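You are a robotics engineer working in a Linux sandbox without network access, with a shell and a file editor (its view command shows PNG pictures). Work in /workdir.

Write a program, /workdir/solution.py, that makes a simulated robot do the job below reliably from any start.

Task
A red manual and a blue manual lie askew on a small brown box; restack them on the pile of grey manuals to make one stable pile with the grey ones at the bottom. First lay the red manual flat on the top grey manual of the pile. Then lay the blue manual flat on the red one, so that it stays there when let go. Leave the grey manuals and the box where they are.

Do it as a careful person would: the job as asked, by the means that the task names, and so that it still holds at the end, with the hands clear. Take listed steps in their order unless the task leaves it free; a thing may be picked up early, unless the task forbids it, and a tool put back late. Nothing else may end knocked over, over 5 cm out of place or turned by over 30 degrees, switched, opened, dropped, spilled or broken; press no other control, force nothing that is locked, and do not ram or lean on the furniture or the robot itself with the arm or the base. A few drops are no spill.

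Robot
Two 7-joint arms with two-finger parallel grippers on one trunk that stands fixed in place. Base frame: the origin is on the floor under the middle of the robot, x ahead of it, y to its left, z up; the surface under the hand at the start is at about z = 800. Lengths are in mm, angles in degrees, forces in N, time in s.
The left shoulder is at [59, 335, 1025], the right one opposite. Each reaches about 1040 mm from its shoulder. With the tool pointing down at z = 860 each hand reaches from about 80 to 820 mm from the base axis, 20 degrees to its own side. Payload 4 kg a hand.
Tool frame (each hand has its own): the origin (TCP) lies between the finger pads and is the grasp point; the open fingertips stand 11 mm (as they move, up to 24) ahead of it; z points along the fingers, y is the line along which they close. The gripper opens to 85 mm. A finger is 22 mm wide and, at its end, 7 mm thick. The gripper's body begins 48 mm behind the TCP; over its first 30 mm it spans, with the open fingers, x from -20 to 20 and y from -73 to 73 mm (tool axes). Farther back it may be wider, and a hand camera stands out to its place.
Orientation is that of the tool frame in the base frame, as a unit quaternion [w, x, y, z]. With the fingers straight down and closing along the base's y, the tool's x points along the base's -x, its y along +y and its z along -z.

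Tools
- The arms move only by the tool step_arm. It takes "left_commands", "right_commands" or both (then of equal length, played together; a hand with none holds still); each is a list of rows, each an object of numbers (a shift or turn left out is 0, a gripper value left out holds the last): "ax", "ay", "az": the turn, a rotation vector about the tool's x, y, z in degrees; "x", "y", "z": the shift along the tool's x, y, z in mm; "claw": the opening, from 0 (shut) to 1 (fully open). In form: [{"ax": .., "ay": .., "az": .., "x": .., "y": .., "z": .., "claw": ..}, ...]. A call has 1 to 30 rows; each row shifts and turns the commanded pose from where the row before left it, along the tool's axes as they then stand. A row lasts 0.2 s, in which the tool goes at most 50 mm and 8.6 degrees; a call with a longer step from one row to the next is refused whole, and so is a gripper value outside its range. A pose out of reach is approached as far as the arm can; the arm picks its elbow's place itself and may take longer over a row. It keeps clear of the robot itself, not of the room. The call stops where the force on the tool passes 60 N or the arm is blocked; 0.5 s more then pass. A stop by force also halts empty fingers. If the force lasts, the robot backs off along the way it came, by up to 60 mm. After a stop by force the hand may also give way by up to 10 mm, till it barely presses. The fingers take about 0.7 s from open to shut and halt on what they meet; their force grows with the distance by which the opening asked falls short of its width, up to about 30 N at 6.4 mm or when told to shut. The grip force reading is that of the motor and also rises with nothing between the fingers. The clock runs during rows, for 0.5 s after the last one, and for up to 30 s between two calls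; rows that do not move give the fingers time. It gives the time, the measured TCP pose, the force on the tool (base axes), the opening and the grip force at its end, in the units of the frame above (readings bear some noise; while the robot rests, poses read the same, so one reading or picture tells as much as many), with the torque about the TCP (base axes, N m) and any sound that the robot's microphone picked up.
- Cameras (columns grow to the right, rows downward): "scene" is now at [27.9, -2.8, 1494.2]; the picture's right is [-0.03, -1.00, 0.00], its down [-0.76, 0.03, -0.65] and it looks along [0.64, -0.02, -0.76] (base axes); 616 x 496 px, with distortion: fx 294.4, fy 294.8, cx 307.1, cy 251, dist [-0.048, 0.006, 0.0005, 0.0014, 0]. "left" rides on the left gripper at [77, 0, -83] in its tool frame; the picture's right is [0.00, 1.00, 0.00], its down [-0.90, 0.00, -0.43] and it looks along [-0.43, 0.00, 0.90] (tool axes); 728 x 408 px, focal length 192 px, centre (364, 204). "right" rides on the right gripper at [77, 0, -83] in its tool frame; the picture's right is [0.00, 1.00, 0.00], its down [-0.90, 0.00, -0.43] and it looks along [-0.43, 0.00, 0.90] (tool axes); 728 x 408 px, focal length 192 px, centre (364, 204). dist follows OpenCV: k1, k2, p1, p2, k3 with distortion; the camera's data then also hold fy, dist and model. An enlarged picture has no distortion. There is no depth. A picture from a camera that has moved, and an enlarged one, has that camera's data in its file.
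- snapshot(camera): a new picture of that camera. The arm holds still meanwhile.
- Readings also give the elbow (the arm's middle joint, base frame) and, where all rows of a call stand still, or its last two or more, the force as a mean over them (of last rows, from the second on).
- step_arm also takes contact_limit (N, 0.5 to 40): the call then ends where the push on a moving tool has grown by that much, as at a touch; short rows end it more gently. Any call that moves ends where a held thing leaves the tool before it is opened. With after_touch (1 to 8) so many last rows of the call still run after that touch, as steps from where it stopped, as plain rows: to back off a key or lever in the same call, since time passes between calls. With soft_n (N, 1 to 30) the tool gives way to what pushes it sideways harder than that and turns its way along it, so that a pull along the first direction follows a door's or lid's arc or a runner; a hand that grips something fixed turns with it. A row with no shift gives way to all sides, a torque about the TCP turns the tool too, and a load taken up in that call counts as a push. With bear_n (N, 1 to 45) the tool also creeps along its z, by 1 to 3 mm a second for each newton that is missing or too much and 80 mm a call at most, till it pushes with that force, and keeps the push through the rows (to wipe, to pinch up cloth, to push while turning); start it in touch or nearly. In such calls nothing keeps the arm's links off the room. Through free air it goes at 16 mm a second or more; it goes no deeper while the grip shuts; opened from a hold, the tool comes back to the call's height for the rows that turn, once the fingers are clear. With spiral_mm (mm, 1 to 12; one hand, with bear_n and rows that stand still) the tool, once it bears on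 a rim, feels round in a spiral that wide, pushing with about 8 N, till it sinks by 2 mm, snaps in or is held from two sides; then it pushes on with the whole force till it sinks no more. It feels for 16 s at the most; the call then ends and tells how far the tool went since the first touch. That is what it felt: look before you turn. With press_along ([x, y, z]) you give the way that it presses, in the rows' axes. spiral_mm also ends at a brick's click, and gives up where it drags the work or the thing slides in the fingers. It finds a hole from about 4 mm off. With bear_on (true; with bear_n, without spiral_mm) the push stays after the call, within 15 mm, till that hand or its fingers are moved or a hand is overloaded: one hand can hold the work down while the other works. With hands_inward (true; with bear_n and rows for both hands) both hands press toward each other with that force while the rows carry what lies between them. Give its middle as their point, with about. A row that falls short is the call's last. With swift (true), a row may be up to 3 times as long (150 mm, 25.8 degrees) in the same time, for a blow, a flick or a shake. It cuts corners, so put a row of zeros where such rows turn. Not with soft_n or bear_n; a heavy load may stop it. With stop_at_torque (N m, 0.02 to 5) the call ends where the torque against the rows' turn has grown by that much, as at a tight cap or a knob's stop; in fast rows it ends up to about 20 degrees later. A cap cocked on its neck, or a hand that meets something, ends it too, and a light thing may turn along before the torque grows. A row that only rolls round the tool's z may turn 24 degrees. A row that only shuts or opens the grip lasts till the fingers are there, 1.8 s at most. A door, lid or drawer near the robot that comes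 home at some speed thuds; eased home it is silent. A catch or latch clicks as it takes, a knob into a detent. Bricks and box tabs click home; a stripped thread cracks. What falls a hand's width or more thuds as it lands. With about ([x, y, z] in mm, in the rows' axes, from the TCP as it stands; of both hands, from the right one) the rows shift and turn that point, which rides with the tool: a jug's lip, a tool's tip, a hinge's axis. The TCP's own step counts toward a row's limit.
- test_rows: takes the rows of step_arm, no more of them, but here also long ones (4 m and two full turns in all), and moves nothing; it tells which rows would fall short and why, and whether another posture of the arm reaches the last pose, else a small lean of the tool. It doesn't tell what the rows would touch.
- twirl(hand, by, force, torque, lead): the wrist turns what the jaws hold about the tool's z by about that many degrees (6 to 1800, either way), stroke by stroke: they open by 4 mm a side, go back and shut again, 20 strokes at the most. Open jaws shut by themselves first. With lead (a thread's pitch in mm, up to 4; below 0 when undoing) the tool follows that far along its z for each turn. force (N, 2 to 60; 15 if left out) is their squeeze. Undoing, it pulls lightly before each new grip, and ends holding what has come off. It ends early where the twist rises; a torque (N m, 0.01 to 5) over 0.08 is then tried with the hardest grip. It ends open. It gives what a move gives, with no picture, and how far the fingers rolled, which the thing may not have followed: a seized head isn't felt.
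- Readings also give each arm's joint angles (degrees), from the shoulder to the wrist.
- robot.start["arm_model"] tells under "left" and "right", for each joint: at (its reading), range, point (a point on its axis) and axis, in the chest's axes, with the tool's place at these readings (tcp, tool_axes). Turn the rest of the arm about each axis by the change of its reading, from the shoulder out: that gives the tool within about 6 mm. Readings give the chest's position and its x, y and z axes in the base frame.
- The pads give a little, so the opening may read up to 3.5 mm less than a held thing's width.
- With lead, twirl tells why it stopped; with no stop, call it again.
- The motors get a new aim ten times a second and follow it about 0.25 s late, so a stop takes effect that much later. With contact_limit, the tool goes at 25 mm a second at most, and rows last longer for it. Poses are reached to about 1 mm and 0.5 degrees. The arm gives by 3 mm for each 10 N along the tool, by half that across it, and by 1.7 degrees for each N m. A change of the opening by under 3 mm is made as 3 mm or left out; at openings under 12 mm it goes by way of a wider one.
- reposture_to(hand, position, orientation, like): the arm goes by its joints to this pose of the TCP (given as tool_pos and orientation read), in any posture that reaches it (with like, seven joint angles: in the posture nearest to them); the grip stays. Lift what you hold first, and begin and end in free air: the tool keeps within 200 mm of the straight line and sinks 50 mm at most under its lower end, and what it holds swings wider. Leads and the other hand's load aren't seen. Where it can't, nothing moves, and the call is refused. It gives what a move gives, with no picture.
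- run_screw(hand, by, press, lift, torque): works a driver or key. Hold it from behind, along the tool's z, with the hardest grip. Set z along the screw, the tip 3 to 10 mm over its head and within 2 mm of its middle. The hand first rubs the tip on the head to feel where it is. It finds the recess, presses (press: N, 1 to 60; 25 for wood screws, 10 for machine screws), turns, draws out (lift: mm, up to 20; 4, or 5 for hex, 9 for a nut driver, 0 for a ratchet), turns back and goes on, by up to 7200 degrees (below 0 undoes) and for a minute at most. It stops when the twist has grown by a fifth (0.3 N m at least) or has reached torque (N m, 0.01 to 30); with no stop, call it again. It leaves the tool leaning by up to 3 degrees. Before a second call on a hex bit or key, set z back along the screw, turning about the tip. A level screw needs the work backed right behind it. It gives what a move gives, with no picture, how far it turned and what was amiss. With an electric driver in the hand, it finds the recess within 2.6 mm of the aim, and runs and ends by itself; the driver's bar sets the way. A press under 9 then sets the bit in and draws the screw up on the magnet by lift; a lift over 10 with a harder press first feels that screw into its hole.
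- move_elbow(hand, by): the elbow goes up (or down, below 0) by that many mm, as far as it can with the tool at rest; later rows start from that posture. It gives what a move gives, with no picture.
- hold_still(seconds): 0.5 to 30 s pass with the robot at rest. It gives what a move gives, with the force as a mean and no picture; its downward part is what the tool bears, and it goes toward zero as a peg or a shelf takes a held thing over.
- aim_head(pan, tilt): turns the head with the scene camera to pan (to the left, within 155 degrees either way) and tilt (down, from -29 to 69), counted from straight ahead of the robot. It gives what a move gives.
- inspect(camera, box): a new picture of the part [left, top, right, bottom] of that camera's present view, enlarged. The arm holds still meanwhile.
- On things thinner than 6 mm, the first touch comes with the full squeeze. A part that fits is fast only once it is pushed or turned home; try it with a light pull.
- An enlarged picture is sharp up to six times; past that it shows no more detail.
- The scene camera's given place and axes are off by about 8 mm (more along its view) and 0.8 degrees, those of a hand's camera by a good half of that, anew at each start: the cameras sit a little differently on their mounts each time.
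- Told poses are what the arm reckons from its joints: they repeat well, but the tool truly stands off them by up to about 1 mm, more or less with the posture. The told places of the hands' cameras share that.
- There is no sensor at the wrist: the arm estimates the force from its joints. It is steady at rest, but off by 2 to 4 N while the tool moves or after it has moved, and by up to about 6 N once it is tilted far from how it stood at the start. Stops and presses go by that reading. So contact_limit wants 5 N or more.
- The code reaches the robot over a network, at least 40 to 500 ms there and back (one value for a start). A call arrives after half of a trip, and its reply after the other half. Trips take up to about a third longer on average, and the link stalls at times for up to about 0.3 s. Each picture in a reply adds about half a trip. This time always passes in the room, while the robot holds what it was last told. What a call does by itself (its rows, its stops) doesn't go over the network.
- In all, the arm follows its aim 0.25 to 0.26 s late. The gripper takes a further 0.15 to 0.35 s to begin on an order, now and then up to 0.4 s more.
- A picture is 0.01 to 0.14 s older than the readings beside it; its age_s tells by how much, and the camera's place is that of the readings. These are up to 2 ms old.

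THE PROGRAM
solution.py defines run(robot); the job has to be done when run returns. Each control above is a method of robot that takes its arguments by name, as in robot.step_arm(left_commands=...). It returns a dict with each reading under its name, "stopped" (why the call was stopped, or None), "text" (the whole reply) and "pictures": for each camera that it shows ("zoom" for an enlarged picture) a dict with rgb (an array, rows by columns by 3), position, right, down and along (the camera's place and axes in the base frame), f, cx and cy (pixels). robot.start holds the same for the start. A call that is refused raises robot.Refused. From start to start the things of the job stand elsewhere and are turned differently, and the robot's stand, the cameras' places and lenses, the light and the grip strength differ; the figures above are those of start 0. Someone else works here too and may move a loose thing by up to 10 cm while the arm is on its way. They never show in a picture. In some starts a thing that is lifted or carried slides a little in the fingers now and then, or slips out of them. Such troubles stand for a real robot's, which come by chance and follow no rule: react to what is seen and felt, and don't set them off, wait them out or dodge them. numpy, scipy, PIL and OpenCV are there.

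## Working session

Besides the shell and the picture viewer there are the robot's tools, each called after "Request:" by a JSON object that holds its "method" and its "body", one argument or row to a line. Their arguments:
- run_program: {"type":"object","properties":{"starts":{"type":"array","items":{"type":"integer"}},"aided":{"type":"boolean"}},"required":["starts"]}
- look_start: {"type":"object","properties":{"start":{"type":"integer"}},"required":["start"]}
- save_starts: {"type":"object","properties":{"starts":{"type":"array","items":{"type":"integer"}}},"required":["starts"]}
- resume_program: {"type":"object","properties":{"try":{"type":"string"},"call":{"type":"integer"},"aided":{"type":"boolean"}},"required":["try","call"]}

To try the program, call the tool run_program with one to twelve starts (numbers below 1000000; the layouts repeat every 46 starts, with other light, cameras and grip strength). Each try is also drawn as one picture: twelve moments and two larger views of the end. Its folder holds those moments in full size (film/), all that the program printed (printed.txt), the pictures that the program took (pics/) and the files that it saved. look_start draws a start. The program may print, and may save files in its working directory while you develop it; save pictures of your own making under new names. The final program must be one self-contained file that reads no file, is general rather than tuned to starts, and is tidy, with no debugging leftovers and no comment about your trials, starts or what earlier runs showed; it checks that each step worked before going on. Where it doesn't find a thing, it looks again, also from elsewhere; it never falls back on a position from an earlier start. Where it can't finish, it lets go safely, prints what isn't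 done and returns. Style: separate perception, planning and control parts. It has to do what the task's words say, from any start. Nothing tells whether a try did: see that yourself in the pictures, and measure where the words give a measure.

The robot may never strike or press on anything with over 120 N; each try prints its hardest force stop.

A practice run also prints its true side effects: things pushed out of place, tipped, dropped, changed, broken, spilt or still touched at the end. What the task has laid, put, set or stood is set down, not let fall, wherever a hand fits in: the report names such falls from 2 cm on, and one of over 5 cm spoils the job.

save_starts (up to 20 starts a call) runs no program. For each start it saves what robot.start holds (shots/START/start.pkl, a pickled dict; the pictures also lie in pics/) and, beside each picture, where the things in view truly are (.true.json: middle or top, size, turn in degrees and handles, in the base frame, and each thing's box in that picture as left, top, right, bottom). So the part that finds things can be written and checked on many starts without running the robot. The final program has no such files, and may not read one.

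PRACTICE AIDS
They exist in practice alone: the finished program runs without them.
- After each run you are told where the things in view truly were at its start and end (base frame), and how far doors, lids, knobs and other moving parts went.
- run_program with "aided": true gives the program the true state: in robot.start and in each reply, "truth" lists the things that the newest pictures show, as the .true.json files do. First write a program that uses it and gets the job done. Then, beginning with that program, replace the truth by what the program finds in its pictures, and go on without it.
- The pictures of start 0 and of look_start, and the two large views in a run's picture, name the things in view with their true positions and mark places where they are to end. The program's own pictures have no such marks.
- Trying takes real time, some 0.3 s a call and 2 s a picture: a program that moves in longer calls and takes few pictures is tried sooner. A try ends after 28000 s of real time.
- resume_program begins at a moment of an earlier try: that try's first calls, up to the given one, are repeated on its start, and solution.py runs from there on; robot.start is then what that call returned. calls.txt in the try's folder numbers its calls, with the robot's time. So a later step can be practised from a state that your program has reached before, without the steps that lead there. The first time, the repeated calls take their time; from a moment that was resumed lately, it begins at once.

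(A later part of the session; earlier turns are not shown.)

```bash
cd /workdir && cat build.sh && cat src/a_head.py src/b_perception.py
```

```text
#!/bin/sh
cd /workdir; cat src/[a-f]_*.py > final.py
if [ "$1" = final ]; then cp final.py solution.py; else cat final.py dev/logwrap.py > solution.py; fi
python3 -c "import runpy; runpy.run_path('solution.py')" && wc -l final.py
"""Restack the red and then the blue manual on the pile of grey manuals.

The left hand, held level, pinches a manual where it overhangs, carries it over,
rests its far edge on the pile and lowers its near edge by opening the fingers.
The manual then juts out a little, and two fingertips push it square.

Lengths are in mm and angles in degrees, in the base frame unless said otherwise.
"""
from collections import namedtuple
from contextlib import suppress
from copy import copy

import cv2
import numpy as np
from scipy.ndimage import gaussian_filter1d, maximum_filter1d, uniform_filter
from scipy.optimize import least_squares
from scipy.spatial.transform import Rotation

MANUAL = np.array([185.0, 260.0, 12.0])     # width, length, thickness
THICKNESS = MANUAL[2]
BOX = np.array([120.0, 100.0, 85.0])
TABLE_Z = 800.0
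UP = np.array([0.0, 0.0, 1.0])


class Trouble(Exception):
    """A step did not work; it may be tried again after a new look."""


class Impasse(Exception):
    """The job cannot go on."""


# ================================================================ geometry

def unit(vector):
    return vector / np.linalg.norm(vector, axis=-1, keepdims=True)


def turn(rotation_vector):
    return Rotation.from_rotvec(rotation_vector, degrees=True).as_matrix()


def turn_between(start, end):
    """The rotation vector, in the axes of start, that leads to end."""
    return Rotation.from_matrix(start.T @ end).as_rotvec(degrees=True)


def heading(vector):
    return np.degrees(np.arctan2(vector[1], vector[0]))


def wrap(angle, period=360.0):
    return (angle + period / 2) % period - period / 2


class Pose:
    """A place and its axes (as columns); a @ b is the pose b, given in the frame a."""

    def __init__(self, place, axes=np.eye(3)):
        self.place = np.array(place, float)
        self.axes = axes

    def __matmul__(self, other):
        return Pose(self.to_world(other.place), self.axes @ other.axes)

    def inverse(self):
        return Pose(-self.place @ self.axes, self.axes.T)

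    def to_world(self, points):
        return np.asarray(points) @ self.axes.T + self.place

    def to_local(self, points):
        return (np.asarray(points) - self.place) @ self.axes

    def shifted(self, shift):
        return Pose(self.place + shift, self.axes)

    def stepped(self, step):
        """Shifted by step[:3] and turned by step[3:], both in its own axes."""
        return self @ Pose(step[:3], turn(step[3:]))

    def toward(self, other, share):
        return Pose(self.place + share * (other.place - self.place),
                    self.axes @ turn(share * turn_between(self.axes, other.axes)))

    def gap_to(self, other):
        """Distance and angle to another pose."""
        return (np.linalg.norm(other.place - self.place),
                np.linalg.norm(turn_between(self.axes, other.axes)))

    @property
    def yaw(self):
        return heading(self.axes[:, 0])

    @property
    def tilt(self):
        return np.degrees(np.arccos(np.clip(self.axes[2, 2], -1, 1)))


def flat_pose(place, yaw):
    return Pose(place, turn(yaw * UP))


def cover_corners(size=MANUAL):
    """The corners of a manual's upper face in its own frame, in order around it."""
    return np.array([[-1, -1, 1], [1, -1, 1], [1, 1, 1], [-1, 1, 1]]) * size / 2


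# ================================================================ perception

# Points seen on the straight lines of a cover in one view: their rays in the camera's frame,
# and for each the index of its line. Lines 0 to 3 are the edges; 4 is the yellow stripe.
Marks = namedtuple("Marks", "view rays lines")
Cover = namedtuple("Cover", "view name colour")
Sighting = namedtuple("Sighting", "pose marks")
STRIPE = 4
STRIPE_PLAY = 3.0       # the stripe runs across the cover, within this of its middle
LINE_FROM = np.vstack([cover_corners(), [-MANUAL[0] / 2, 0, THICKNESS / 2]])
LINE_TO = np.vstack([np.roll(cover_corners(), -1, 0), [MANUAL[0] / 2, 0, THICKNESS / 2]])
SAMPLES = 48            # places looked at along each line
STEP = 0.5              # spacing of the points looked at across a line

# How far a fit may stray from its guess: mm along, then degrees about the manual's axes.
LYING = np.array([200, 200, 0.01, 0.01, 0.01, 60])
LEVEL = np.array([200, 200, 60, 0.01, 0.01, 60])
FREE = np.array([200, 200, 30, 10, 10, 60])

# Heights of the middle of a manual that lies on the table, on a pile or on the box.
TABLE_LEVELS = TABLE_Z + THICKNESS * np.arange(0.5, 6)
BOX_LEVELS = TABLE_Z + BOX[2] + THICKNESS * np.arange(0.5, 2)
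LEVELS = np.append(TABLE_LEVELS, BOX_LEVELS)
WORKSPACE_MIDDLE = (700.0, 50.0)
CLOSE_RADIUS, WIDE_RADIUS = 220.0, 330.0    # what is shown around a manual's expected place
HAND_CAMERA = Pose([77, 0, -83], turn([0, -25.5, 0]) @ turn(90 * UP))


def camera_pose(picture):
    axes = np.column_stack([picture[name] for name in ("right", "down", "along")])
    return Pose(picture["position"], Rotation.from_matrix(axes).as_matrix())


class View:
    """An undistorted picture, with the pose of its camera as told and as corrected."""

    def __init__(self, name, picture, mount_error):
        self.name = name
        self.told = camera_pose(picture)
        self.camera = self.told.stepped(mount_error)
        self.focal = picture["f"]
        self.centre = np.array([picture["cx"], picture["cy"]]) - 0.5
        self.rgb = cv2.GaussianBlur(picture["rgb"].astype(np.float32), (0, 0), 0.7)
        red, green, blue = np.moveaxis(np.log(self.rgb + 8), 2, 0)
        # Lightness, redness and blueness, relative to the greys of the room.
        colour = np.dstack([green, red - green, blue - green])
        plain = (green > 4.2) & (np.abs(colour[..., 1:]).max(2) < 0.3)
        self.colour = colour - np.median(colour[plain] if plain.any() else colour[0], axis=0)

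    def project(self, points):
        local = self.camera.to_local(points)
        return self.centre + self.focal * local[..., :2] / np.maximum(local[..., 2:], 1e-3)

    def sample(self, image, points):
        """The image's values at a two-dimensional grid of points; NaN outside it."""
        pixels = np.clip(self.project(points), -9, 9999).astype(np.float32)
        return cv2.remap(image, pixels, None, cv2.INTER_LINEAR, borderValue=(np.nan,) * 3)

    def without(self, manuals):
        """A copy in which the manuals at these poses are blanked out."""
        blanked = np.zeros(self.rgb.shape[:2], np.uint8)
        corners = np.vstack([cover_corners(MANUAL + 3), -cover_corners(MANUAL + 3)])
        for pose in manuals:
            pixels = np.clip(self.project(pose.to_world(corners)), -9999, 9999)
            cv2.fillConvexPoly(blanked, cv2.convexHull(pixels.round().astype(np.int32)), 1)
        view = copy(self)
        view.rgb, view.colour = (np.where(blanked[..., None], np.float32("nan"), image)
                                 for image in (self.rgb, self.colour))
        return view


def has_colour(colours, name):
    light, red, blue = np.moveaxis(colours, -1, 0)
    if name == "red":
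        return (red > 0.55) & (blue > -0.3) & (light > -1.8)
    if name == "blue":
        return (red < -0.3) & (blue > 0.2) & (light > -1.3)
    return (blue > 0.04) & (blue < 0.2) & (np.abs(red) < 0.08) & (light > -0.6)


def plane_grid(pose, half_x, half_y, step):
    """Points on the plane of a manual's cover, rows along its y and columns along its x."""
    x, y = np.meshgrid(np.arange(-half_x, half_x + 1, step), np.arange(-half_y, half_y + 1, step))
    return pose.to_world(np.dstack([x, y, np.full(x.shape, THICKNESS / 2)]))


def search_plane(views, name, around, radius, count=3):
    """Rough poses of a manual of this colour in the plane of the pose around, best first."""
    step = 6.0 if radius < 250 else 10.0
    points = plane_grid(around, radius + 160, radius + 160, step)
    votes = []
    for view in views:
        colours = view.sample(cv2.GaussianBlur(view.colour, (0, 0), 1.0), points)
        hiding = has_colour(colours, "red") | has_colour(colours, "blue") | (colours[..., 0] < -0.7)
        votes.append(np.select([np.isnan(colours[..., 0]), has_colour(colours, name), hiding],
                               [-2.0, 1.0, 0.05], -0.6))
    vote = np.max(votes, 0).astype(np.float32)
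    vote[vote < -1] = 0
    matching = (vote == 1).astype(np.float32)
    cells = np.arange(-190, 191, step)
    grid = np.dstack(np.meshgrid(cells - cells.mean(), cells - cells.mean()))
    yaws = np.arange(-90, 90, 3.0)
    scores = []
    for yaw in yaws:
        outside = (np.abs(grid @ turn(yaw * UP)[:2, :2]) - MANUAL[:2] / 2).max(2)
        cover = np.clip(0.5 - outside / step, 0, 1).astype(np.float32)
        rim = ((outside > 6) & (outside < 36)).astype(np.float32)
        scores.append((cv2.filter2D(vote, -1, cover) - cv2.filter2D(matching, -1, rim)) / cover.sum())
    best, best_yaw = np.max(scores, 0), yaws[np.argmax(scores, 0)]
    local = around.to_local(points)[..., :2]
    best[np.linalg.norm(local, axis=2) > radius] = -1
    poses = []
    while len(poses) < count and best.max() > -0.1:
        cell = np.unravel_index(best.argmax(), best.shape)
        poses.append(around.stepped([*local[cell], 0, 0, 0, best_yaw[cell]]))
        best[np.linalg.norm(local - local[cell], axis=2) < 100] = -1
    return poses


def cover_colour(view, name, pose):
    """The colour of the lit part of a cover, or None where too little of it shows."""
    colours = view.sample(view.colour, plane_grid(pose, *(MANUAL[:2] / 2 - 3), 3.0))
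    found = colours[has_colour(colours, name)]
    if len(found) < 40:
        return None
    return np.median(found[found[:, 0] >= np.percentile(found[:, 0], 30)], axis=0)


def line_evidence(cover, pose, line, reach):
    """Look across one line of a cover, within reach of where pose puts it. For each place along
    it and each offset outward: the point, how much it looks like that line, and its sharpness."""
    view, name, colour = cover
    start, end = pose.to_world([LINE_FROM[line], LINE_TO[line]])
    outward = np.cross(unit(end - start), pose.axes[:, 2])
    first, last, beside = view.project(np.array([start, end, (start + end) / 2 + outward]))
    along = unit(last - first + 1e-9)
    pixel = 1 / np.clip(abs((beside - first) @ [along[1], -along[0]]), 0.1, 3)     # in mm
    near, width = int(np.ceil(2 * pixel / STEP)), int(5 / STEP)
    margin = near + width + 2
    offsets = np.arange(-int(reach / STEP) - margin, int(reach / STEP) + margin + 1) * STEP
    shares = np.linspace(0.02, 0.98, SAMPLES * 4)[:, None, None]
    points = start + shares * (end - start) + offsets[:, None] * outward
    blur = max(0.6 * pixel / STEP, 0.8)

    def pooled(values):
        return values.reshape(SAMPLES, 4, *values.shape[1:]).mean(1)

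    if line == STRIPE:
        yellow = gaussian_filter1d(pooled(view.sample(view.rgb, points)) @ [0, 1, -1], 2.0, axis=1)
        sharpness = yellow - np.maximum(np.roll(yellow, near + 5, 1), np.roll(yellow, -near - 5, 1))
        on_cover = pooled(has_colour(view.sample(view.colour, points), name))
        score = np.clip(sharpness / 25 - 0.3, 0, 1) * np.maximum(np.roll(on_cover, near + 6, 1),
                                                                 np.roll(on_cover, -near - 6, 1))
    else:
        colours = view.sample(view.colour, points)
        tolerance = np.array([0.075, 0.05 + 0.08 * abs(colour[1]), 0.032 + 0.08 * abs(colour[1:]).max()])
        inside = np.roll(uniform_filter(colours, (3, 5, 1)), near + 2, 1)
        fitting = np.exp(-0.5 * (((inside - colour) / tolerance / [3, 2, 1.6]) ** 2).sum(2))
        # Beyond a true edge the colour stays different; beyond print or the stripe it returns.
        beyond = np.mean([np.clip(np.linalg.norm((np.roll(colours, -gap, 1) - inside) / tolerance, axis=2)
                                  - 0.7, 0, 1) for gap in range(near, near + width + 1, 2)], axis=0)
        score = pooled(fitting) * np.clip((pooled(beyond) - 0.5) / 0.3, 0, 1)
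        slope = gaussian_filter1d(pooled(view.sample(view.rgb, points)), blur, axis=1, order=1)
        sharpness = np.linalg.norm(slope, axis=2) + 2 * np.abs(slope[..., 2] - slope[..., 1])
    sharpness, score = np.nan_to_num(sharpness), np.nan_to_num(score)
    score *= (sharpness >= maximum_filter1d(sharpness, 2 * near + 1, axis=1)) & (pixel < 3.2)
    return pooled(points)[:, margin:-margin], score[:, margin:-margin], sharpness[:, margin:-margin]


def align_outline(covers, pose, reach=22.0, swivel=7.0):
    """Shift and turn pose in its plane to where all its lines together fit the views best."""
    yaws = np.arange(-swivel, swivel + 0.1, 0.5)
    sums = []
    for line in range(5):
        score = sum(line_evidence(cover, pose, line, reach)[1] for cover in covers)
        score = gaussian_filter1d(maximum_filter1d(score, 5, axis=1), 2.5, axis=1)
        length = np.linalg.norm(LINE_TO[line] - LINE_FROM[line])
        lean = np.outer(np.tan(np.radians(yaws)), np.linspace(0.48, -0.48, SAMPLES) * length) / STEP
        pad = int(np.abs(lean).max()) + 1
        columns = lean.round().astype(int)[..., None] + np.arange(score.shape[1]) + pad
        sums.append(np.pad(score, ((0, 0), (pad, pad)))[np.arange(SAMPLES)[:, None], columns].sum(1))
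    stripe = maximum_filter1d(sums[STRIPE], int(2 * STRIPE_PLAY / STEP) + 1, axis=1)
    by_x = sums[1] + sums[3][:, ::-1]
    by_y = sums[2] + (sums[0] + 2 * stripe)[:, ::-1]
    best = np.argmax(by_x.max(1) + by_y.max(1))
    x, y = (np.argmax(total[best]) * STEP - reach for total in (by_x, by_y))
    return pose.stepped([x, y, 0, 0, 0, yaws[best]])


def trace_marks(cover, pose, reach):
    """The marks that a view shows within reach of the lines of a cover."""
    found, lines = [np.zeros((0, 3))], []
    for line in range(5):
        points, score, sharpness = line_evidence(cover, pose, line, reach + STRIPE_PLAY * (line == STRIPE))
        columns = score[:, 1:-1].argmax(1) + 1
        rows = np.flatnonzero(score[np.arange(SAMPLES), columns] > 0.3)
        if len(rows) >= 3:
            columns = columns[rows]
            before, peak, after = (sharpness[rows, columns + shift] for shift in (-1, 0, 1))
            fine = 0.5 * (after - before) / np.maximum(2 * peak - before - after, 1e-9)
            found.append(points[rows, columns] + fine[:, None] * (points[0, 1] - points[0, 0]))
            lines += [line] * len(rows)
    return Marks(cover.view, unit(cover.view.camera.to_local(np.vstack(found))), np.array(lines, int))


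def misses(marks, camera, pose):
    """By how many mm each mark misses its line."""
    seen = camera.inverse() @ pose
    starts, ends = LINE_FROM.copy(), LINE_TO.copy()
    stripe = marks.rays[marks.lines == STRIPE] @ seen.axes
    if len(stripe):
        eye = seen.inverse().place
        level = np.median(eye[1] + stripe[:, 1] * (THICKNESS / 2 - eye[2]) / stripe[:, 2])
        starts[STRIPE, 1] = ends[STRIPE, 1] = np.clip(level, -STRIPE_PLAY, STRIPE_PLAY)
    normals = unit(np.cross(seen.to_world(starts), seen.to_world(ends)))
    return (normals[marks.lines] * marks.rays).sum(1) * np.linalg.norm(seen.place)


def soften(miss, scale=0.6):
    """Misses in units of their noise, with the large ones damped."""
    return np.sign(miss) * np.sqrt(np.log1p((miss / scale) ** 2)) / 2


def edge_support(marks):
    """The shares of the five lines that were seen, in the best view of each."""
    return np.max([np.bincount(each.lines, minlength=5) for each in marks], axis=0) / SAMPLES


def fit_manual(views, name, guess, freedom):
    """Fit a manual's edges and stripe to the views. Returns a Sighting or None."""
    covers = [Cover(view, name, cover_colour(view, name, guess)) for view in views]
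    covers = [cover for cover in covers if cover.colour is not None]
    if not covers:
        return None
    pose = guess = align_outline(covers, guess)
    step = np.zeros(6)
    for reach, scale in ((7.0, 2.0), (4.0, 1.0), (3.0, 0.6)):
        marks = [trace_marks(cover, pose, reach) for cover in covers]

        def residuals(scaled):
            trial = guess.stepped(scaled * freedom)
            return np.concatenate([soften(misses(each, each.view.camera, trial), scale)
                                   for each in marks] + [scaled])

        step = least_squares(residuals, step / freedom, method="lm", max_nfev=150).x * freedom
        pose = guess.stepped(step)
    close = [np.abs(misses(each, each.view.camera, pose)) < 1.2 for each in marks]
    return Sighting(pose, [Marks(each.view, each.rays[good], each.lines[good])
                           for each, good in zip(marks, close)])


def convincing(sighting, covered=False):
    """Whether enough of the lines were seen to fix a manual's pose; fewer do for a covered one."""
    if sighting is None:
        return False
    shares = edge_support(sighting.marks)
    across, along = shares[[1, 3]].sum(), shares[[0, 2, STRIPE]].sum()
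    if covered:
        return across > 0.2 and along > 0.4
    return across > 0.6 and along > 1.0 and across + along > 2.4 and shares[STRIPE] > 0.3


def find_manual(views, name, expected, freedom, radius, covered=False):
    """A convincing Sighting at the expected pose, else within radius of it, else None."""
    sighting = fit_manual(views, name, expected, freedom)
    if convincing(sighting, covered):
        return sighting
    for guess in search_plane(views, name, expected, radius):
        sighting = fit_manual(views, name, guess, freedom)
        if convincing(sighting, covered):
            return sighting
    return None


def laid_flat(pose):
    """The pose made exactly flat if it lies at a height where a manual can rest, else None."""
    level = LEVELS[np.argmin(np.abs(LEVELS - pose.place[2]))]
    if pose.tilt < 2.5 and abs(level - pose.place[2]) < 4.5:
        return flat_pose([*pose.place[:2], level], pose.yaw)
    return None


def calibrate(sightings):
    """Solve for the cameras' mounting errors and the poses of manuals that lay still.

    sightings holds (name, Sighting) pairs, all from one view each. Returns the errors by camera,
    the poses by name, and for each sighting the share of its marks that agrees with them.
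    """
    cameras = sorted({marks.view.name for _, seen in sightings for marks in seen.marks})
    first = {}
    for name, seen in sightings:
        first.setdefault(name, seen.pose)
    moving = list(dict.fromkeys(seen.marks[0].view for _, seen in sightings
                                if seen.marks[0].view.name == "left"))
    spread = np.array([[8, 8, 12, .8, .8, .8] if name == "scene" else [5, 5, 7, .5, .5, .5]
                       for name in cameras] +
                      [[100, 100, 0.7 if name == "red" else 15, 0.05, 0.05, 30] for name in first] +
                      [[0.6, 0.6, 0.6, 0.08, 0.08, 0.08]] * len(moving))

    def unpack(scaled):
        steps = iter(scaled.reshape(-1, 6) * spread)
        errors = {name: next(steps) for name in cameras}
        poses = {name: pose.stepped(next(steps)) for name, pose in first.items()}
        return errors, poses, {view: next(steps) for view in moving}

    def all_misses(scaled):
        errors, poses, wobbles = unpack(scaled)
        found = []
        for name, (_, (marks,)) in sightings:
            camera = marks.view.told.stepped(errors[marks.view.name] + wobbles.get(marks.view, 0))
            found.append(misses(marks, camera, poses[name]))
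        return found

    scaled = np.zeros(spread.size)
    for scale in (8.0, 0.6):
        scaled = least_squares(lambda x: np.append(soften(np.concatenate(all_misses(x)), scale), x),
                               scaled, method="lm", max_nfev=25 * spread.size).x
    errors, poses, _ = unpack(scaled)
    return errors, poses, [np.mean(np.abs(miss) < 1.5) for miss in all_misses(scaled)]
```

```bash
cd /workdir && cat src/c_eyes.py src/e_control.py dev/logwrap.py
```

```text
class Eyes:
    """Takes pictures and finds manuals in them. The head's camera and the resting right hand's
    camera watch the work from two sides; the left hand's camera ties them to the left hand."""

    WATCHING = ("scene", "right")
    HEAD_TURNS = ((0, 0), (30, -8), (-30, -8))

    def __init__(self, robot, arms):
        self.robot, self.arms = robot, arms
        self.lenses = robot.start["pictures"]
        self.head = camera_pose(self.lenses["scene"])
        self.head_turn = (0, 0)
        self.mount_errors = dict.fromkeys(self.lenses, np.zeros(6))

    def picture(self, camera, box):
        reply = self.robot.inspect(camera=camera, box=[int(side) for side in box])
        return View(camera, reply["pictures"]["zoom"], self.mount_errors[camera])

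    def overview(self, camera):
        view = self.picture(camera, [0, 0, *self.lenses[camera]["rgb"].shape[1::-1]])
        if camera == "scene":
            self.head = view.told
        return view

    def close_up(self, camera, place, radius):
        """An enlarged picture of what lies within radius of place."""
        lens = self.lenses[camera]
        eye = self.head if camera == "scene" else self.arms[camera].pose @ HAND_CAMERA
        ring = eye.to_local(place + radius * turn(np.outer(np.arange(0, 360, 30), UP))[..., 0])
        pixels = [lens["cx"], lens["cy"]] + lens["f"] * ring[:, :2] / np.maximum(ring[:, 2:], 50)
        size = np.array(lens["rgb"].shape[1::-1])
        low = np.clip(pixels.min(0), 0, size - 60)
        return self.picture(camera, [*low, *np.clip(pixels.max(0), low + 60, size)])

    def look(self, place, radius=CLOSE_RADIUS):
        return [self.close_up(camera, place, radius) for camera in self.WATCHING]

    def turn_head(self, by):
        if by != self.head_turn:
            pan, tilt = np.add(self.robot.start["head pan, tilt"], by)
            self.robot.aim_head(pan=float(pan), tilt=float(tilt))
            self.head_turn = by

    def discover(self, name, level):
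        """Roughly where a manual lies at this height anywhere before the robot, or None."""
        for by in self.HEAD_TURNS:
            self.turn_head(by)
            views = [self.overview("scene")]
            for guess in search_plane(views, name, Pose([*WORKSPACE_MIDDLE, level]), 750, count=6):
                close = [self.close_up("scene", guess.place, CLOSE_RADIUS + 30)]
                sighting = find_manual(close, name, guess, LEVEL, 50)
                if sighting:
                    return sighting.pose
        return None

    def sightings(self, camera, place, manuals):
        """Those of the manuals that one camera shows well as it looks at place."""
        views = [self.close_up(camera, place, CLOSE_RADIUS + 30)]
        found = [(name, find_manual(views, name, pose, LEVEL, 60)) for name, pose in manuals.items()]
        return [(name, sighting) for name, sighting in found if sighting]

    def locate(self, name, expected, above=(), views=None):
        """The pose of an open-lying or held manual near where it is expected, or None.
        The manuals above may hide a part of it."""
        for radius in (CLOSE_RADIUS, WIDE_RADIUS):
            views = [view.without(above) for view in views or self.look(expected.place, radius)]
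            sighting = find_manual(views, name, expected, FREE, radius - 170)
            if sighting:
                return sighting.pose
            views = None
        return None

    def locate_covered(self, name, expected, above, views=None):
        """The pose of a manual that lies flat under others, or None."""
        views = [view.without(above) for view in views or self.look(expected.place)]
        sighting = find_manual(views, name, expected, LYING, 110, covered=True)
        return sighting and sighting.pose

    def rediscover(self, name):
        """Search the whole table, with both cameras, for a manual that isn't where it was."""
        views = [self.overview(camera) for camera in self.WATCHING]
        for level in (TABLE_LEVELS[0], TABLE_LEVELS[3], BOX_LEVELS[0]):
            for guess in search_plane(views, name, Pose([*WORKSPACE_MIDDLE, level]), 750, count=2):
                sighting = find_manual(self.look(guess.place, CLOSE_RADIUS + 40), name, guess, FREE, 60)
                if sighting:
                    return sighting.pose
        return None




# ================================================================ control

ROW_TIME = 0.2
TOUCH_FORCE = 13.0


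class Arm:
    """Moves one arm. All arms share the robot's latest readings."""

    def __init__(self, robot, side, readings):
        self.robot, self.side, self.readings = robot, side, readings
        self.model = ArmModel(robot.start, side)

    def read(self, name):
        return self.readings[f"{self.side}_{name}"]

    @property
    def pose(self):
        w, x, y, z = self.read("orientation")
        return Pose(self.read("tool_pos"), Rotation.from_quat([x, y, z, w]).as_matrix())

    @property
    def opening(self):
        return self.read("gripper_width")

    @property
    def holds_one_manual(self):
        return abs(self.opening - THICKNESS) < 5

    def call(self, control, **arguments):
        """Run one of the robot's controls; raises Trouble if it is refused or stopped."""
        try:
            reply = control(**arguments)
        except self.robot.Refused as refusal:
            raise Trouble(f"refused: {refusal}") from refusal
        self.readings.update(reply)
        if reply["stopped"]:
            raise Trouble(f"stopped: {reply['stopped']}")

    def play(self, rows, **options):
        self.call(self.robot.step_arm, **{f"{self.side}_commands": rows}, **options)

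    def check_arrival(self, goal):
        distance, angle = self.pose.gap_to(goal)
        if distance > 8 or angle > 4:
            raise Trouble(f"the {self.side} hand fell short")

    def move(self, *poses, speed=150.0, spin=35.0, **options):
        """Go through the poses, easing in and out."""
        corners = [self.pose, *poses]
        times = np.cumsum([0] + [max(*np.divide(a.gap_to(b), (speed, spin)), 1e-3)
                                 for a, b in zip(corners, poses)])
        count = int(np.ceil(times[-1] / ROW_TIME * np.pi / 2))
        eased = times[-1] * (1 - np.cos(np.linspace(0, np.pi, count + 1)[1:])) / 2
        legs = np.minimum(np.interp(eased, times, np.arange(len(corners))), len(poses) - 1e-9)
        path = [corners[int(leg)].toward(poses[int(leg)], leg % 1) for leg in legs] + [poses[-1]]
        while path:
            batch, path = (path, []) if len(path) <= 30 else (path[:20], path[20:])
            rows = []
            for before, after in zip([self.pose] + batch, batch):
                step = [*before.to_local(after.place), *turn_between(before.axes, after.axes)]
                rows.append(dict(zip(("x", "y", "z", "ax", "ay", "az"), map(float, step))))
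            self.play(rows, **options)
            self.check_arrival(batch[-1])

    def creep(self, goal):
        """Go slowly to a pose near things; a touch that comes well before it is a Trouble."""
        try:
            self.move(goal, speed=30, spin=12, contact_limit=TOUCH_FORCE)
        except Trouble:
            self.check_arrival(goal)

    def raise_elbow(self):
        if abs(self.read("joint angles")[2]) > 22:
            self.call(self.robot.move_elbow, hand=self.side, by=150)

    def travel(self, goal):
        """Take the empty hand to a pose high above the table, in a posture with the elbow up."""
        here = self.pose
        if here.place[2] < HOVER_Z - 10:
            self.move(here.shifted((HOVER_Z - here.place[2]) * UP))
        x, y, z, w = map(float, Rotation.from_matrix(goal.axes).as_quat())
        try:
            self.call(self.robot.reposture_to, hand=self.side, position=goal.place.tolist(),
                      orientation=[w, x, y, z], like=self.model.posture(goal))
            self.check_arrival(goal)
        except Trouble:
            self.move(goal)

    def open_to(self, opening, stages=1):
        widths = np.linspace(self.opening, opening, stages + 1)[1:]
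        self.play([{"claw": float(np.clip(width / FULL_OPENING, 0, 1))} for width in widths])


# ---- development only: logs every call
import json as _json
class _Logged:
    def __init__(s, robot):
        s._r = robot; s.start = robot.start; s.Refused = robot.Refused; s.log = open('log.jsonl', 'w'); s.txt = open('brief.txt', 'w'); s.truth = robot.start.get('truth'); s.n = 0
    def __getattr__(s, name):
        f = getattr(s._r, name)
        def call(**kw):
            r = f(**kw); s.n += 1
            if r.get('pictures') and 'truth' in r: s.truth = r['truth']
            rec = {k: v for k, v in r.items() if k not in ('pictures', 'text', 'arm_model')}
            rec.update(call=name, n=s.n, kw={k: (len(v) if k.endswith('commands') else v) for k, v in kw.items()}, pic={c: {k: v for k, v in p.items() if k != 'rgb'} for c, p in (r.get('pictures') or {}).items()}, text=r['text'][:300])
            s.log.write(_json.dumps(rec, default=lambda a: np.asarray(a).tolist()) + '\n'); s.log.flush()
            if 'left_tool_pos' in r:
                h = 'right' if kw.get('hand') == 'right' or 'right_commands' in kw else 'left'
                extra = [l for l in r['text'].split('\n') if not l.startswith(('left', 'right', 'clock', 'chest', 'head'))]
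                line = f"#{s.n} {name[:6]} {h[0]} t{r['clock']} p{[round(a) for a in r[h+'_tool_pos']]} F{[round(a) for a in r[h+'_force']]} w{r[h+'_gripper_width']}/{r[h+'_gripper_force']} q{[round(a) for a in r[h+'_joint angles']]} e{round(r[h+'_elbow'][2])}".replace(', ', ',') + f" {r['stopped'] or ''} {extra or ''}"
                if r['stopped'] or extra: print(' ', line)
            else:
                line = f"#{s.n} {name[:6]} {kw.get('camera')} " + ' '.join(f"{t['centre']}{t['yaw']}/{t['tilt']}".replace('.0', '').replace(' ', '') for t in r.get('truth', []) if t['name'] == 'lab manual' and not (805 < t['centre'][2] < 820 and t['yaw'] in (42, 35)))
            s.txt.write(line + '\n'); s.txt.flush()
            return r
        return call
_run = run
def run(robot):
    np.set_printoptions(suppress=True, precision=1, linewidth=200)
    _run(_Logged(robot))
def _fmt(p): return 'None' if p is None else f"[{p.place[0]:.1f},{p.place[1]:.1f},{p.place[2]:.1f}]{p.yaw:.1f}/{p.tilt:.1f}"
def _trace(cls, name):
    f = getattr(cls, name)
    def g(self, *a, **k):
        log = (self.robot if hasattr(self, 'robot') else self.arm.robot)
        if cls is Job: log.txt.write(f"== {name} {[x for x in a if isinstance(x, str)]}\n")
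        r = f(self, *a, **k)
        if cls is Eyes:
            note = ''
            if r is not None and log.truth:
                ms = [t for t in log.truth if t['name'] == 'lab manual']
                t = min(ms, key=lambda t: np.linalg.norm((t['centre'] - r.place) * [1, 1, 3]))
                e = np.r_[r.place - t['centre'], wrap(r.yaw - t['yaw'], 180)]
                note = f' err {e}'
                if name != 'discover' and np.abs(e).max() > 4: print('  BIG ERROR', log.n, name, a[0], e)
            if r is None and name != 'locate_covered': print('  NONE', log.n, name, a[0])
            log.txt.write(f"   -> {name} {a[0]} {_fmt(r)}{note}\n")
        return r
    setattr(cls, name, g)
for _n in ('discover', 'locate', 'locate_covered', 'rediscover'): _trace(Eyes, _n)
for _n in ('pinch', 'carry', 'set_down', 'push', 'stand_clear', 'finish'): _trace(Job, _n)
```

```bash
cd /workdir && cat src/d_planning.py
```

```text
# ================================================================ planning

Block = namedtuple("Block", "pose size")
# The manual once let go and as its far edge first touches; the opening that lowers its near
# edge; and the tool, dipped so that the lower finger is free of it.
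Setdown = namedtuple("Setdown", "resting touching opening dipped")
Push = namedtuple("Push", "start end outcome")

PILE_SPREAD = np.array([15.0, 10.0, 0.0])   # how far each grey manual may jut out below the next
FULL_OPENING = 85.0
APPROACH_OPENING = 44.0
STAND_OFF = 65.0        # the hand comes in and draws out over this length
LIFT = 22.0             # a manual is first lifted by this much
HOVER_Z = 1050.0        # height at which the empty hand travels
PAD_WIDTH, PAD_LENGTH = 22.0, 37.5


def tool_axes(direction, pitch=0.0):
    """Fingers along direction, sloping down by pitch, one above the other; camera to the left."""
    slope = np.radians(pitch)
    along = turn(direction * UP) @ [np.cos(slope), 0, -np.sin(slope)]
    left = turn(direction * UP) @ [0, 1, 0]
    return np.column_stack([left, np.cross(along, left), along])


def finger_swing(opening):
    """The angle (rad) of the fingers' links, and how far the tips stand ahead of the TCP."""
    link, rest = np.hypot(37, 44), np.arctan2(37, 44)
    angle = np.arcsin((opening / 2 - 5.7) / link)
    return rest - angle, link * np.cos(angle) - 33


def rod(start, end, radius, widths):
    """Balls (x, y, z, radius) along a link that runs between two (y, z) places."""
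    count = int(np.hypot(*np.subtract(end, start)) / max(radius, 5)) + 2
    return [(x, y, z, radius) for y, z in np.linspace(start, end, count) for x in widths]


BODY = np.array(rod((0, -88), (0, -150), 39, [0]) + rod((0, -165), (0, -320), 47, [0]) +
                rod((-22, -56), (22, -56), 8, [-12, 0, 12]) +           # palm
                rod((-10, -88), (10, -88), 19, [-43]) +                 # plug
                rod((0, -92), (0, -98), 22, [60, 86]) +                 # hand camera
                rod((-34, -152), (34, -152), 17, [50, 66]))             # wrist camera


def hand_balls(opening):
    """The hand at this opening, as balls in the tool's frame."""
    swing, tip = finger_swing(opening)
    face = opening / 2
    knuckle = (30.6 + 31.5 * np.cos(swing) + 6.1 * np.sin(swing),
               -83.1 + 31.5 * np.sin(swing) - 6.1 * np.cos(swing))
    finger = np.array(
        rod((face, tip), (face, tip - PAD_LENGTH), 0, [-11, -5.5, 0, 5.5, 11]) +
        rod((face + 7.5, tip), (face + 7.5, tip - PAD_LENGTH), 0, [-11, -5.5, 0, 5.5, 11]) +
        rod((face + 14, tip - 5), (face + 14, tip - 40), 0, [-7, 0, 7]) +
        rod((face + 7.5, tip - 44.5), (13.2, -77), 6, [-13.5, 0, 13.5]) +
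        rod((face + 25.5, tip - 51), knuckle, 6, [-8, 8]))
    return np.vstack([finger, finger * [1, -1, 1, 1], BODY])


def manual_balls():
    """Points around a manual's lower and upper rim, as balls in its frame."""
    rim = np.vstack([np.linspace(a, b, 24) for a, b in zip(LINE_FROM[:4], LINE_TO[:4])])
    return np.column_stack([np.vstack([rim, rim * [1, 1, -1]]), np.zeros(2 * len(rim))])


def room(balls, poses, blocks):
    """The least gap between the balls, at any of the poses, and the blocks."""
    points = np.vstack([pose.to_world(balls[:, :3]) for pose in poses])
    radii = np.tile(balls[:, 3], len(poses))
    least = np.inf
    for block in blocks:
        beyond = np.abs(block.pose.to_local(points)) - block.size / 2
        gaps = np.linalg.norm(np.maximum(beyond, 0), axis=1) + np.minimum(beyond.max(1), 0)
        least = min(least, (gaps - radii).min())
    return least


TABLE = Block(Pose([0, 0, TABLE_Z - 500]), np.array([9000, 9000, 1000.0]))


def pile_blocks(top):
    """The top grey manual and those under it, which may lie a little askew."""
    layers = max(1, round((top.place[2] + THICKNESS / 2 - TABLE_Z) / THICKNESS))
    return [Block(top.shifted(-layer * THICKNESS * UP), MANUAL + 2 * layer * PILE_SPREAD)
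            for layer in range(layers)]


def box_block(manual):
    """The box that carries this manual."""
    return Block(manual.shifted(-(BOX[2] + THICKNESS) / 2 * UP), BOX + [4, 4, 0])


class ArmModel:
    """The joints of one arm, in the base frame."""

    def __init__(self, start, side):
        model = start["arm_model"][side]
        chest = Pose(start["chest position"], np.transpose(start["chest axes"]))
        self.at = np.array(model["at"])
        self.low, self.high = np.transpose(model["range"])
        self.points = chest.to_world(model["point"])
        self.axes = unit(np.array(model["axis"]) @ chest.axes.T)
        self.tool = chest @ Pose(model["tcp"], np.transpose(model["tool_axes"]))
        self.shoulder, elbow, wrist = self.points[[1, 3, 5]]
        self.upper_arm, self.forearm, self.hand = np.linalg.norm(
            [elbow - self.shoulder, wrist - elbow, self.tool.place - wrist], axis=1)

    def forward(self, joints):
        """The tool's pose and the elbow's place at these joint angles."""
        moved = [Pose(np.zeros(3))]
        for point, axes in zip(self.points, turn(self.axes * (joints - self.at)[:, None])):
            moved.append(moved[-1] @ Pose(point - axes @ point, axes))
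        return moved[-1] @ self.tool, moved[3].to_world(self.points[3])

    def strain(self, places, directions):
        """How hard it is to put the TCP at places, pointing along directions, with the
        elbow up: 0 is easy, 1 or more is at the end of the arm's or the wrist's range."""
        line = places - self.hand * directions - self.shoulder
        span = np.linalg.norm(line, axis=-1, keepdims=True)
        ahead = (self.upper_arm ** 2 - self.forearm ** 2 + span ** 2) / (2 * span)
        rise = np.sqrt(np.maximum(self.upper_arm ** 2 - ahead ** 2, 0))
        line = line / span
        forearm = unit((span - ahead) * line - rise * unit(UP - line * line[..., 2:]))
        bend = np.degrees(np.arccos(np.clip((forearm * directions).sum(-1), -1, 1)))
        span = span[..., 0]
        return np.max([(span - (self.upper_arm + self.forearm - 110)) / 90, (370 - span) / 80,
                       (bend - 92) / 19, (32 - bend) / 22, 0 * span], axis=0)

    def strain_at(self, *poses):
        return self.strain(np.array([pose.place for pose in poses]),
                           np.array([pose.axes[:, 2] for pose in poses])).max()

    def posture(self, pose):
        """Joint angles for this pose with the elbow up; the wrist bends backward if it can."""
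        line = pose.place - self.hand * pose.axes[:, 2] - self.shoulder
        sense = np.sign(self.axes[0, 2])        # the two arms mirror each other
        sideways = sense * np.clip(1.3 * wrap(heading(pose.axes[:, 2]) - heading(line)), -100, 100)

        def residuals(joints):
            tool, _ = self.forward(joints)
            return np.concatenate([tool.place - pose.place, 5 * turn_between(tool.axes, pose.axes),
                                   [0.05 * joints[2]]])

        options = []
        for wrist, easy_twist in (([sideways, -80], 135), ([-sideways / 2, 60], 60)):
            for roll in (-80, 80):
                seed = [np.clip(sense * heading(line), -170, 170), 40, 0, 95, *wrist, roll]
                fit = least_squares(residuals, seed, bounds=(self.low + 3, self.high - 3), max_nfev=40)
                if fit.x[5] * wrist[1] > 0 and fit.x[1] > -40:
                    options.append((30 * fit.cost ** 0.5 + max(0, abs(fit.x[4]) - easy_twist) +
                                    max(0, abs(fit.x[6]) - 160) + (wrist[1] > 0), fit.x.tolist()))
        return min(options)[1] if options else list(map(float, seed))


def pinch_candidates():
    """Ways to pinch a manual by its faces, in its frame, with the leverage of its weight."""
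    tip = finger_swing(THICKNESS)[1]
    places, directions = [], []
    for start, end in zip(LINE_FROM[:4] * [1, 1, 0], LINE_TO[:4] * [1, 1, 0]):
        inward = heading(np.cross(UP, end - start))
        length = np.linalg.norm(end - start)
        for along in np.concatenate([[0, 4, 8], np.linspace(14, length - 14, 11), length - [8, 4, 0]]):
            for slant in np.arange(-42, 43, 6.0):
                direction = turn((inward + slant) * UP)[:, 0]
                for depth in np.arange(24, 46, 3.0):
                    places.append(start + unit(end - start) * along + (depth - tip) * direction)
                    directions.append(direction)
    places, directions = np.array(places), np.array(directions)
    # The weight prises the pads apart about the ends of the chord that points at the middle.
    middles = places + (tip - PAD_LENGTH / 2) * directions
    offsets = np.arange(-22, 22.5, 1.0)[:, None] * unit(middles)[:, None]
    chord = middles[:, None] + offsets
    on_pad = ((np.abs((offsets * directions[:, None]).sum(2)) <= PAD_LENGTH / 2) &
              (np.abs(np.cross(offsets, directions[:, None])[..., 2]) <= PAD_WIDTH / 2) &
              (np.abs(chord[..., :2]) <= MANUAL[:2] / 2).all(2))
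    arm = np.where(on_pad, np.linalg.norm(chord, axis=2), np.inf).min(1)
    return places, directions, arm / np.maximum(on_pad.sum(1), 1)


def squared_on(support, yaw):
    """The pose of a manual lying square on support, turned the way nearest to yaw."""
    return flat_pose(support.place + THICKNESS * UP, yaw + wrap(support.yaw - yaw, 180))


def lies_on(manual, support):
    """Whether a manual lies flat on support with its middle well inside it."""
    offset = support.to_local(manual.place)
    return (manual.tilt < 1 and abs(offset[2] - THICKNESS) < 3 and
            (np.abs(offset[:2]) < MANUAL[:2] / 2 - 12).all())


def misfit(manual, support):
    """How far a manual is from lying square on support: mm aside and degrees askew."""
    return squared_on(support, manual.yaw).gap_to(manual)


def overlap(manual, other):
    """Whether two manuals lie at least partly over one another."""
    points = other.to_local(plane_grid(manual, *(MANUAL[:2] / 2 - 20), 20.0))
    return (np.abs(points[..., :2]) < MANUAL[:2] / 2).all(2).any()


def hover_over(tool):
    """Where the hand waits above a pose, tipped forward a little."""
    pitch = max(10.0, -np.degrees(np.arcsin(tool.axes[2, 2])))
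    return Pose([*tool.place[:2], HOVER_Z - 20], tool_axes(heading(tool.axes[:, 2]), pitch))


def drawn_back(tool, length=STAND_OFF):
    return tool.shifted(-length * unit(tool.axes[:, 2] * [1, 1, 0]))


def plan_dip(tool, opening, resting):
    """Tip the opened hand forward about its lower pad and sink it, till the pad is free of the
    resting manual. Tipping lifts the knuckles off the table."""
    pivot = np.array([0, -opening / 2, finger_swing(opening)[1] - 22])
    dipped = tool @ Pose(pivot, turn([14, 0, 0])) @ Pose(-pivot)
    balls = hand_balls(opening)
    lower = balls[balls[:, 1] < -opening / 2 + 1]
    places = resting.to_local(dipped.to_world(lower[:, :3]))
    under = (np.abs(places[:, :2]) < MANUAL[:2] / 2 + 4 + lower[:, 3:]).all(1)
    highest = np.max(places[under, 2] + lower[under, 3], initial=-THICKNESS)
    return dipped.shifted((-THICKNESS / 2 - 4 - highest) * UP)


def plan_setdown(model, hold, goal, blocks):
    """How to let go of a manual, held at hold, so that it lies flat as near to goal as the
    lower finger allows. The manual is sloped so that the knuckles stay off the table."""
    rise = max(8.0, TABLE_Z + 66 - (goal.place[2] - THICKNESS / 2))
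    opening = min(THICKNESS + 2 * (rise + 2), FULL_OPENING)
    pull_back = finger_swing(THICKNESS)[1] - finger_swing(opening)[1]
    shut, opened, rim = hand_balls(THICKNESS), hand_balls(opening), manual_balls()
    others = [block for block in blocks if block.pose.place[2] > goal.place[2] - THICKNESS / 2]
    for overhang in np.arange(25, 81, 5.0):
        for axis in (1, 0):
            half = MANUAL[axis] / 2
            if half - overhang < 42 or abs(hold.place[axis]) < half - 45:
                continue
            outward = np.sign(hold.place[axis]) * np.eye(3)[axis]
            resting = goal @ Pose(overhang * outward)
            hinge = -half * outward - THICKNESS / 2 * UP
            slope = np.degrees(np.arcsin(rise / (2 * half)))
            touching = resting @ Pose(hinge, turn(slope * np.cross(outward, UP))) @ Pose(-hinge)
            # The opening fingers draw the manual back with them.
            touching = drawn_back(touching @ hold, -pull_back) @ hold.inverse()
            tool = touching @ hold
            if (model.strain_at(tool, drawn_back(tool, 50)) >= 1 or room(shut, [tool], blocks) < 4 or
                    room(rim, [touching], others) < 3):
                continue
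            dipped = plan_dip(tool, opening, resting)
            way_out = [tool] + [drawn_back(dipped, length) for length in (0, 15, 30, 50)]
            if room(opened, way_out, blocks) > 4 and room(opened, [tool, dipped], [TABLE]) > 1:
                return Setdown(resting, touching, opening, dipped)
    return None


def plan_swing(model, hold, start, end, blocks):
    """Poses that take a held manual from start, at its height or higher, to above end. The way
    bows outward where the arm would fold up too far. Returns them and their cost, or None."""
    shares = np.linspace(0, 1, 25)
    straight = [start.toward(flat_pose([*end.place[:2], start.place[2]], end.yaw), share)
                for share in shares]
    outward = unit(((straight[12] @ hold).place - model.shoulder) * [1, 1, 0])
    ways = []
    for bow in (0, 30, 60, 90, 120, 150):
        path = [pose.shifted(bow * np.sin(np.pi * share) * outward)
                for pose, share in zip(straight, shares)]
        strain = model.strain_at(*[pose @ hold for pose in path])
        if strain < 1:
            ways += [(strain + bow / 500 + rise / 60, rise, path) for rise in range(0, 141, 20)]
    hand, rim = hand_balls(THICKNESS), manual_balls()
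    for cost, rise, path in sorted(ways, key=lambda way: way[0]):
        path = [pose.shifted(rise * UP) for pose in path]
        if room(rim, path, blocks) > 12 and room(hand, [pose @ hold for pose in path[2:]], blocks) > 8:
            return path, cost
    return None


def plan_pinch(model, manual, support, blocks):
    """The best hold on a manual that can be taken here and let go on support.

    Returns the hold and the pose in which the manual is to lie, or None.
    """
    places, directions, leverage = pinch_candidates()
    here = model.strain(manual.to_world(places), directions @ manual.axes.T)
    here = np.maximum(here, model.strain(manual.to_world(places - STAND_OFF * directions),
                                         directions @ manual.axes.T))
    options = []
    for flip in (0, 180):
        goal = squared_on(support, support.yaw + flip)
        there = model.strain(goal.to_world(places - 60 * directions) + 25 * UP,
                             directions @ goal.axes.T)
        swing = abs(wrap(goal.yaw - manual.yaw))
        cost = leverage + 1.5 * (here ** 2 + there ** 2) + swing / 180
        usable = np.flatnonzero((here < 1) & (there < 1) & (leverage < 6))
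        options += [(cost[index], index, goal) for index in usable]
    options.sort(key=lambda option: option[0])
    shut, opened = hand_balls(THICKNESS), hand_balls(APPROACH_OPENING)
    best, best_cost = None, np.inf
    for cost, index, goal in options:
        if cost >= best_cost:
            break
        hold = Pose(places[index], tool_axes(heading(directions[index])))
        tool = manual @ hold
        back = drawn_back(tool)
        way_in = [tool, tool.toward(back, 0.3), tool.toward(back, 0.6), back, back.shifted(50 * UP)]
        if (room(shut, [tool], blocks) < 5 or room(BODY, [tool], [Block(manual, MANUAL)]) < 10 or
                room(opened, way_in, blocks + [TABLE]) < 7):
            continue
        setdown = plan_setdown(model, hold, goal, blocks)
        swing = setdown and plan_swing(model, hold, manual.shifted(LIFT * UP), setdown.resting, blocks)
        if swing:
            cost += max(0.0, goal.gap_to(setdown.resting)[0] - 50) / 25 + swing[1]
            if cost < best_cost:
                best, best_cost = (hold, goal), cost
    return best


def plan_descent(setdown, height, blocks):
    """Poses of the carried manual from this height over the pile down to just above it."""
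    rim = manual_balls()
    others = [block for block in blocks if block.pose.place[2] > setdown.resting.place[2]]
    above = setdown.touching.shifted(10 * UP)
    sides = [np.zeros(3)] + [length * side * setdown.resting.axes[:, 0]
                             for length in (15, 30, 45) for side in (1, -1)]
    for side in sides:
        high = flat_pose([*(setdown.resting.place + side)[:2], height], setdown.resting.yaw)
        low = above.shifted(side)
        if room(rim, [high.toward(low, share) for share in np.linspace(0, 1, 12)], others) > 10:
            break
    return [high, low, above]


def plan_push(model, manual, goal, blocks):
    """One stroke of the shut fingertips on a flat manual's edge that brings it toward goal."""
    offset = manual.to_local(goal.place) * [1, 1, 0]
    twist = np.radians(wrap(goal.yaw - manual.yaw, 180))
    gyration = (MANUAL[:2] ** 2).sum() / 12 * 0.9
    balls = hand_balls(0.0)
    tips = balls[balls[:, 2] > 15, :3]
    best, best_cost = None, np.linalg.norm([*offset[:2], 100 * twist]) - 2
    for axis in (0, 1):
        inward = np.sign(offset[axis]) * np.eye(3)[axis]
        across = np.cross(UP, inward)
        ahead = offset @ inward
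        if ahead < 3:
            continue
        # The tips hold on the edge within a cone; a line of push off the middle turns the manual.
        shift = ahead * inward + np.clip(offset @ across, -0.4 * ahead, 0.4 * ahead) * across
        edge = -MANUAL[axis] / 2 * inward
        spot = (np.cross(edge, shift)[2] - gyration * twist) / ahead
        limit = MANUAL[1 - axis] / 2 - 30
        contact = edge + np.clip(spot, -limit, limit) * across
        turned = np.cross(contact, shift)[2] / gyration
        after = manual.stepped([*shift, 0, 0, np.degrees(turned)])
        left_over = np.linalg.norm([*(offset - shift)[:2], 100 * (twist - turned)])
        normal = manual.axes @ inward
        for pitch in (30, 45, 60):
            for slant in (0, 15, -15, 30, -30, 45, -45, 60, -60):
                axes = tool_axes(heading(normal) + slant, pitch)
                lead = tips @ axes.T @ normal
                foremost = axes @ tips[lead > lead.max() - 0.5].mean(0)
                touch, end = (Pose(pose.to_world(contact + (THICKNESS / 2 - 1) * UP) - foremost, axes)
                              for pose in (manual, after))
                start = touch.shifted(-16 * normal)
                strain = model.strain_at(start, end)
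                cost = left_over + 2 * strain ** 2 + abs(slant) / 60 + (pitch - 30) / 30
                if (strain < 1 and cost < best_cost and
                        room(balls, [start.shifted(60 * UP), start, touch, end], blocks + [TABLE]) > 2):
                    best, best_cost = Push(start, end, after), cost
    return best




def plan_viewpoint(model, target, side, pitch, roll, distance=300.0):
    """A pose from which the hand's camera looks down at target, past the fingers. The hand
    points about side degrees left of the arm; roll turns the camera over the top."""
    bearing = heading(target - model.shoulder)
    poses = []
    for swerve in (0, -12, 12, -24, 24):
        axes = tool_axes(bearing + side + swerve, pitch) @ turn(roll * UP)
        sight = axes @ HAND_CAMERA.axes @ turn([12, 0, 0])[:, 2]
        poses.append(Pose(target - distance * sight - axes @ HAND_CAMERA.place, axes))
    return min(poses, key=model.strain_at)


def plan_lookout(box, pile):
    """A pose for the right hand whose camera overlooks the box and the pile from the side
    that the working arm leaves free."""
    ahead = unit((pile - box) * [1, 1, 0])
    eye = box * [1, 1, 0] - 130 * ahead + 130 * np.cross(ahead, UP) + (TABLE_Z + 520) * UP
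    axes = tool_axes(heading((box + pile) / 2 - eye), 48) @ turn(90 * UP)
    return Pose(eye - axes @ HAND_CAMERA.place, axes)
```

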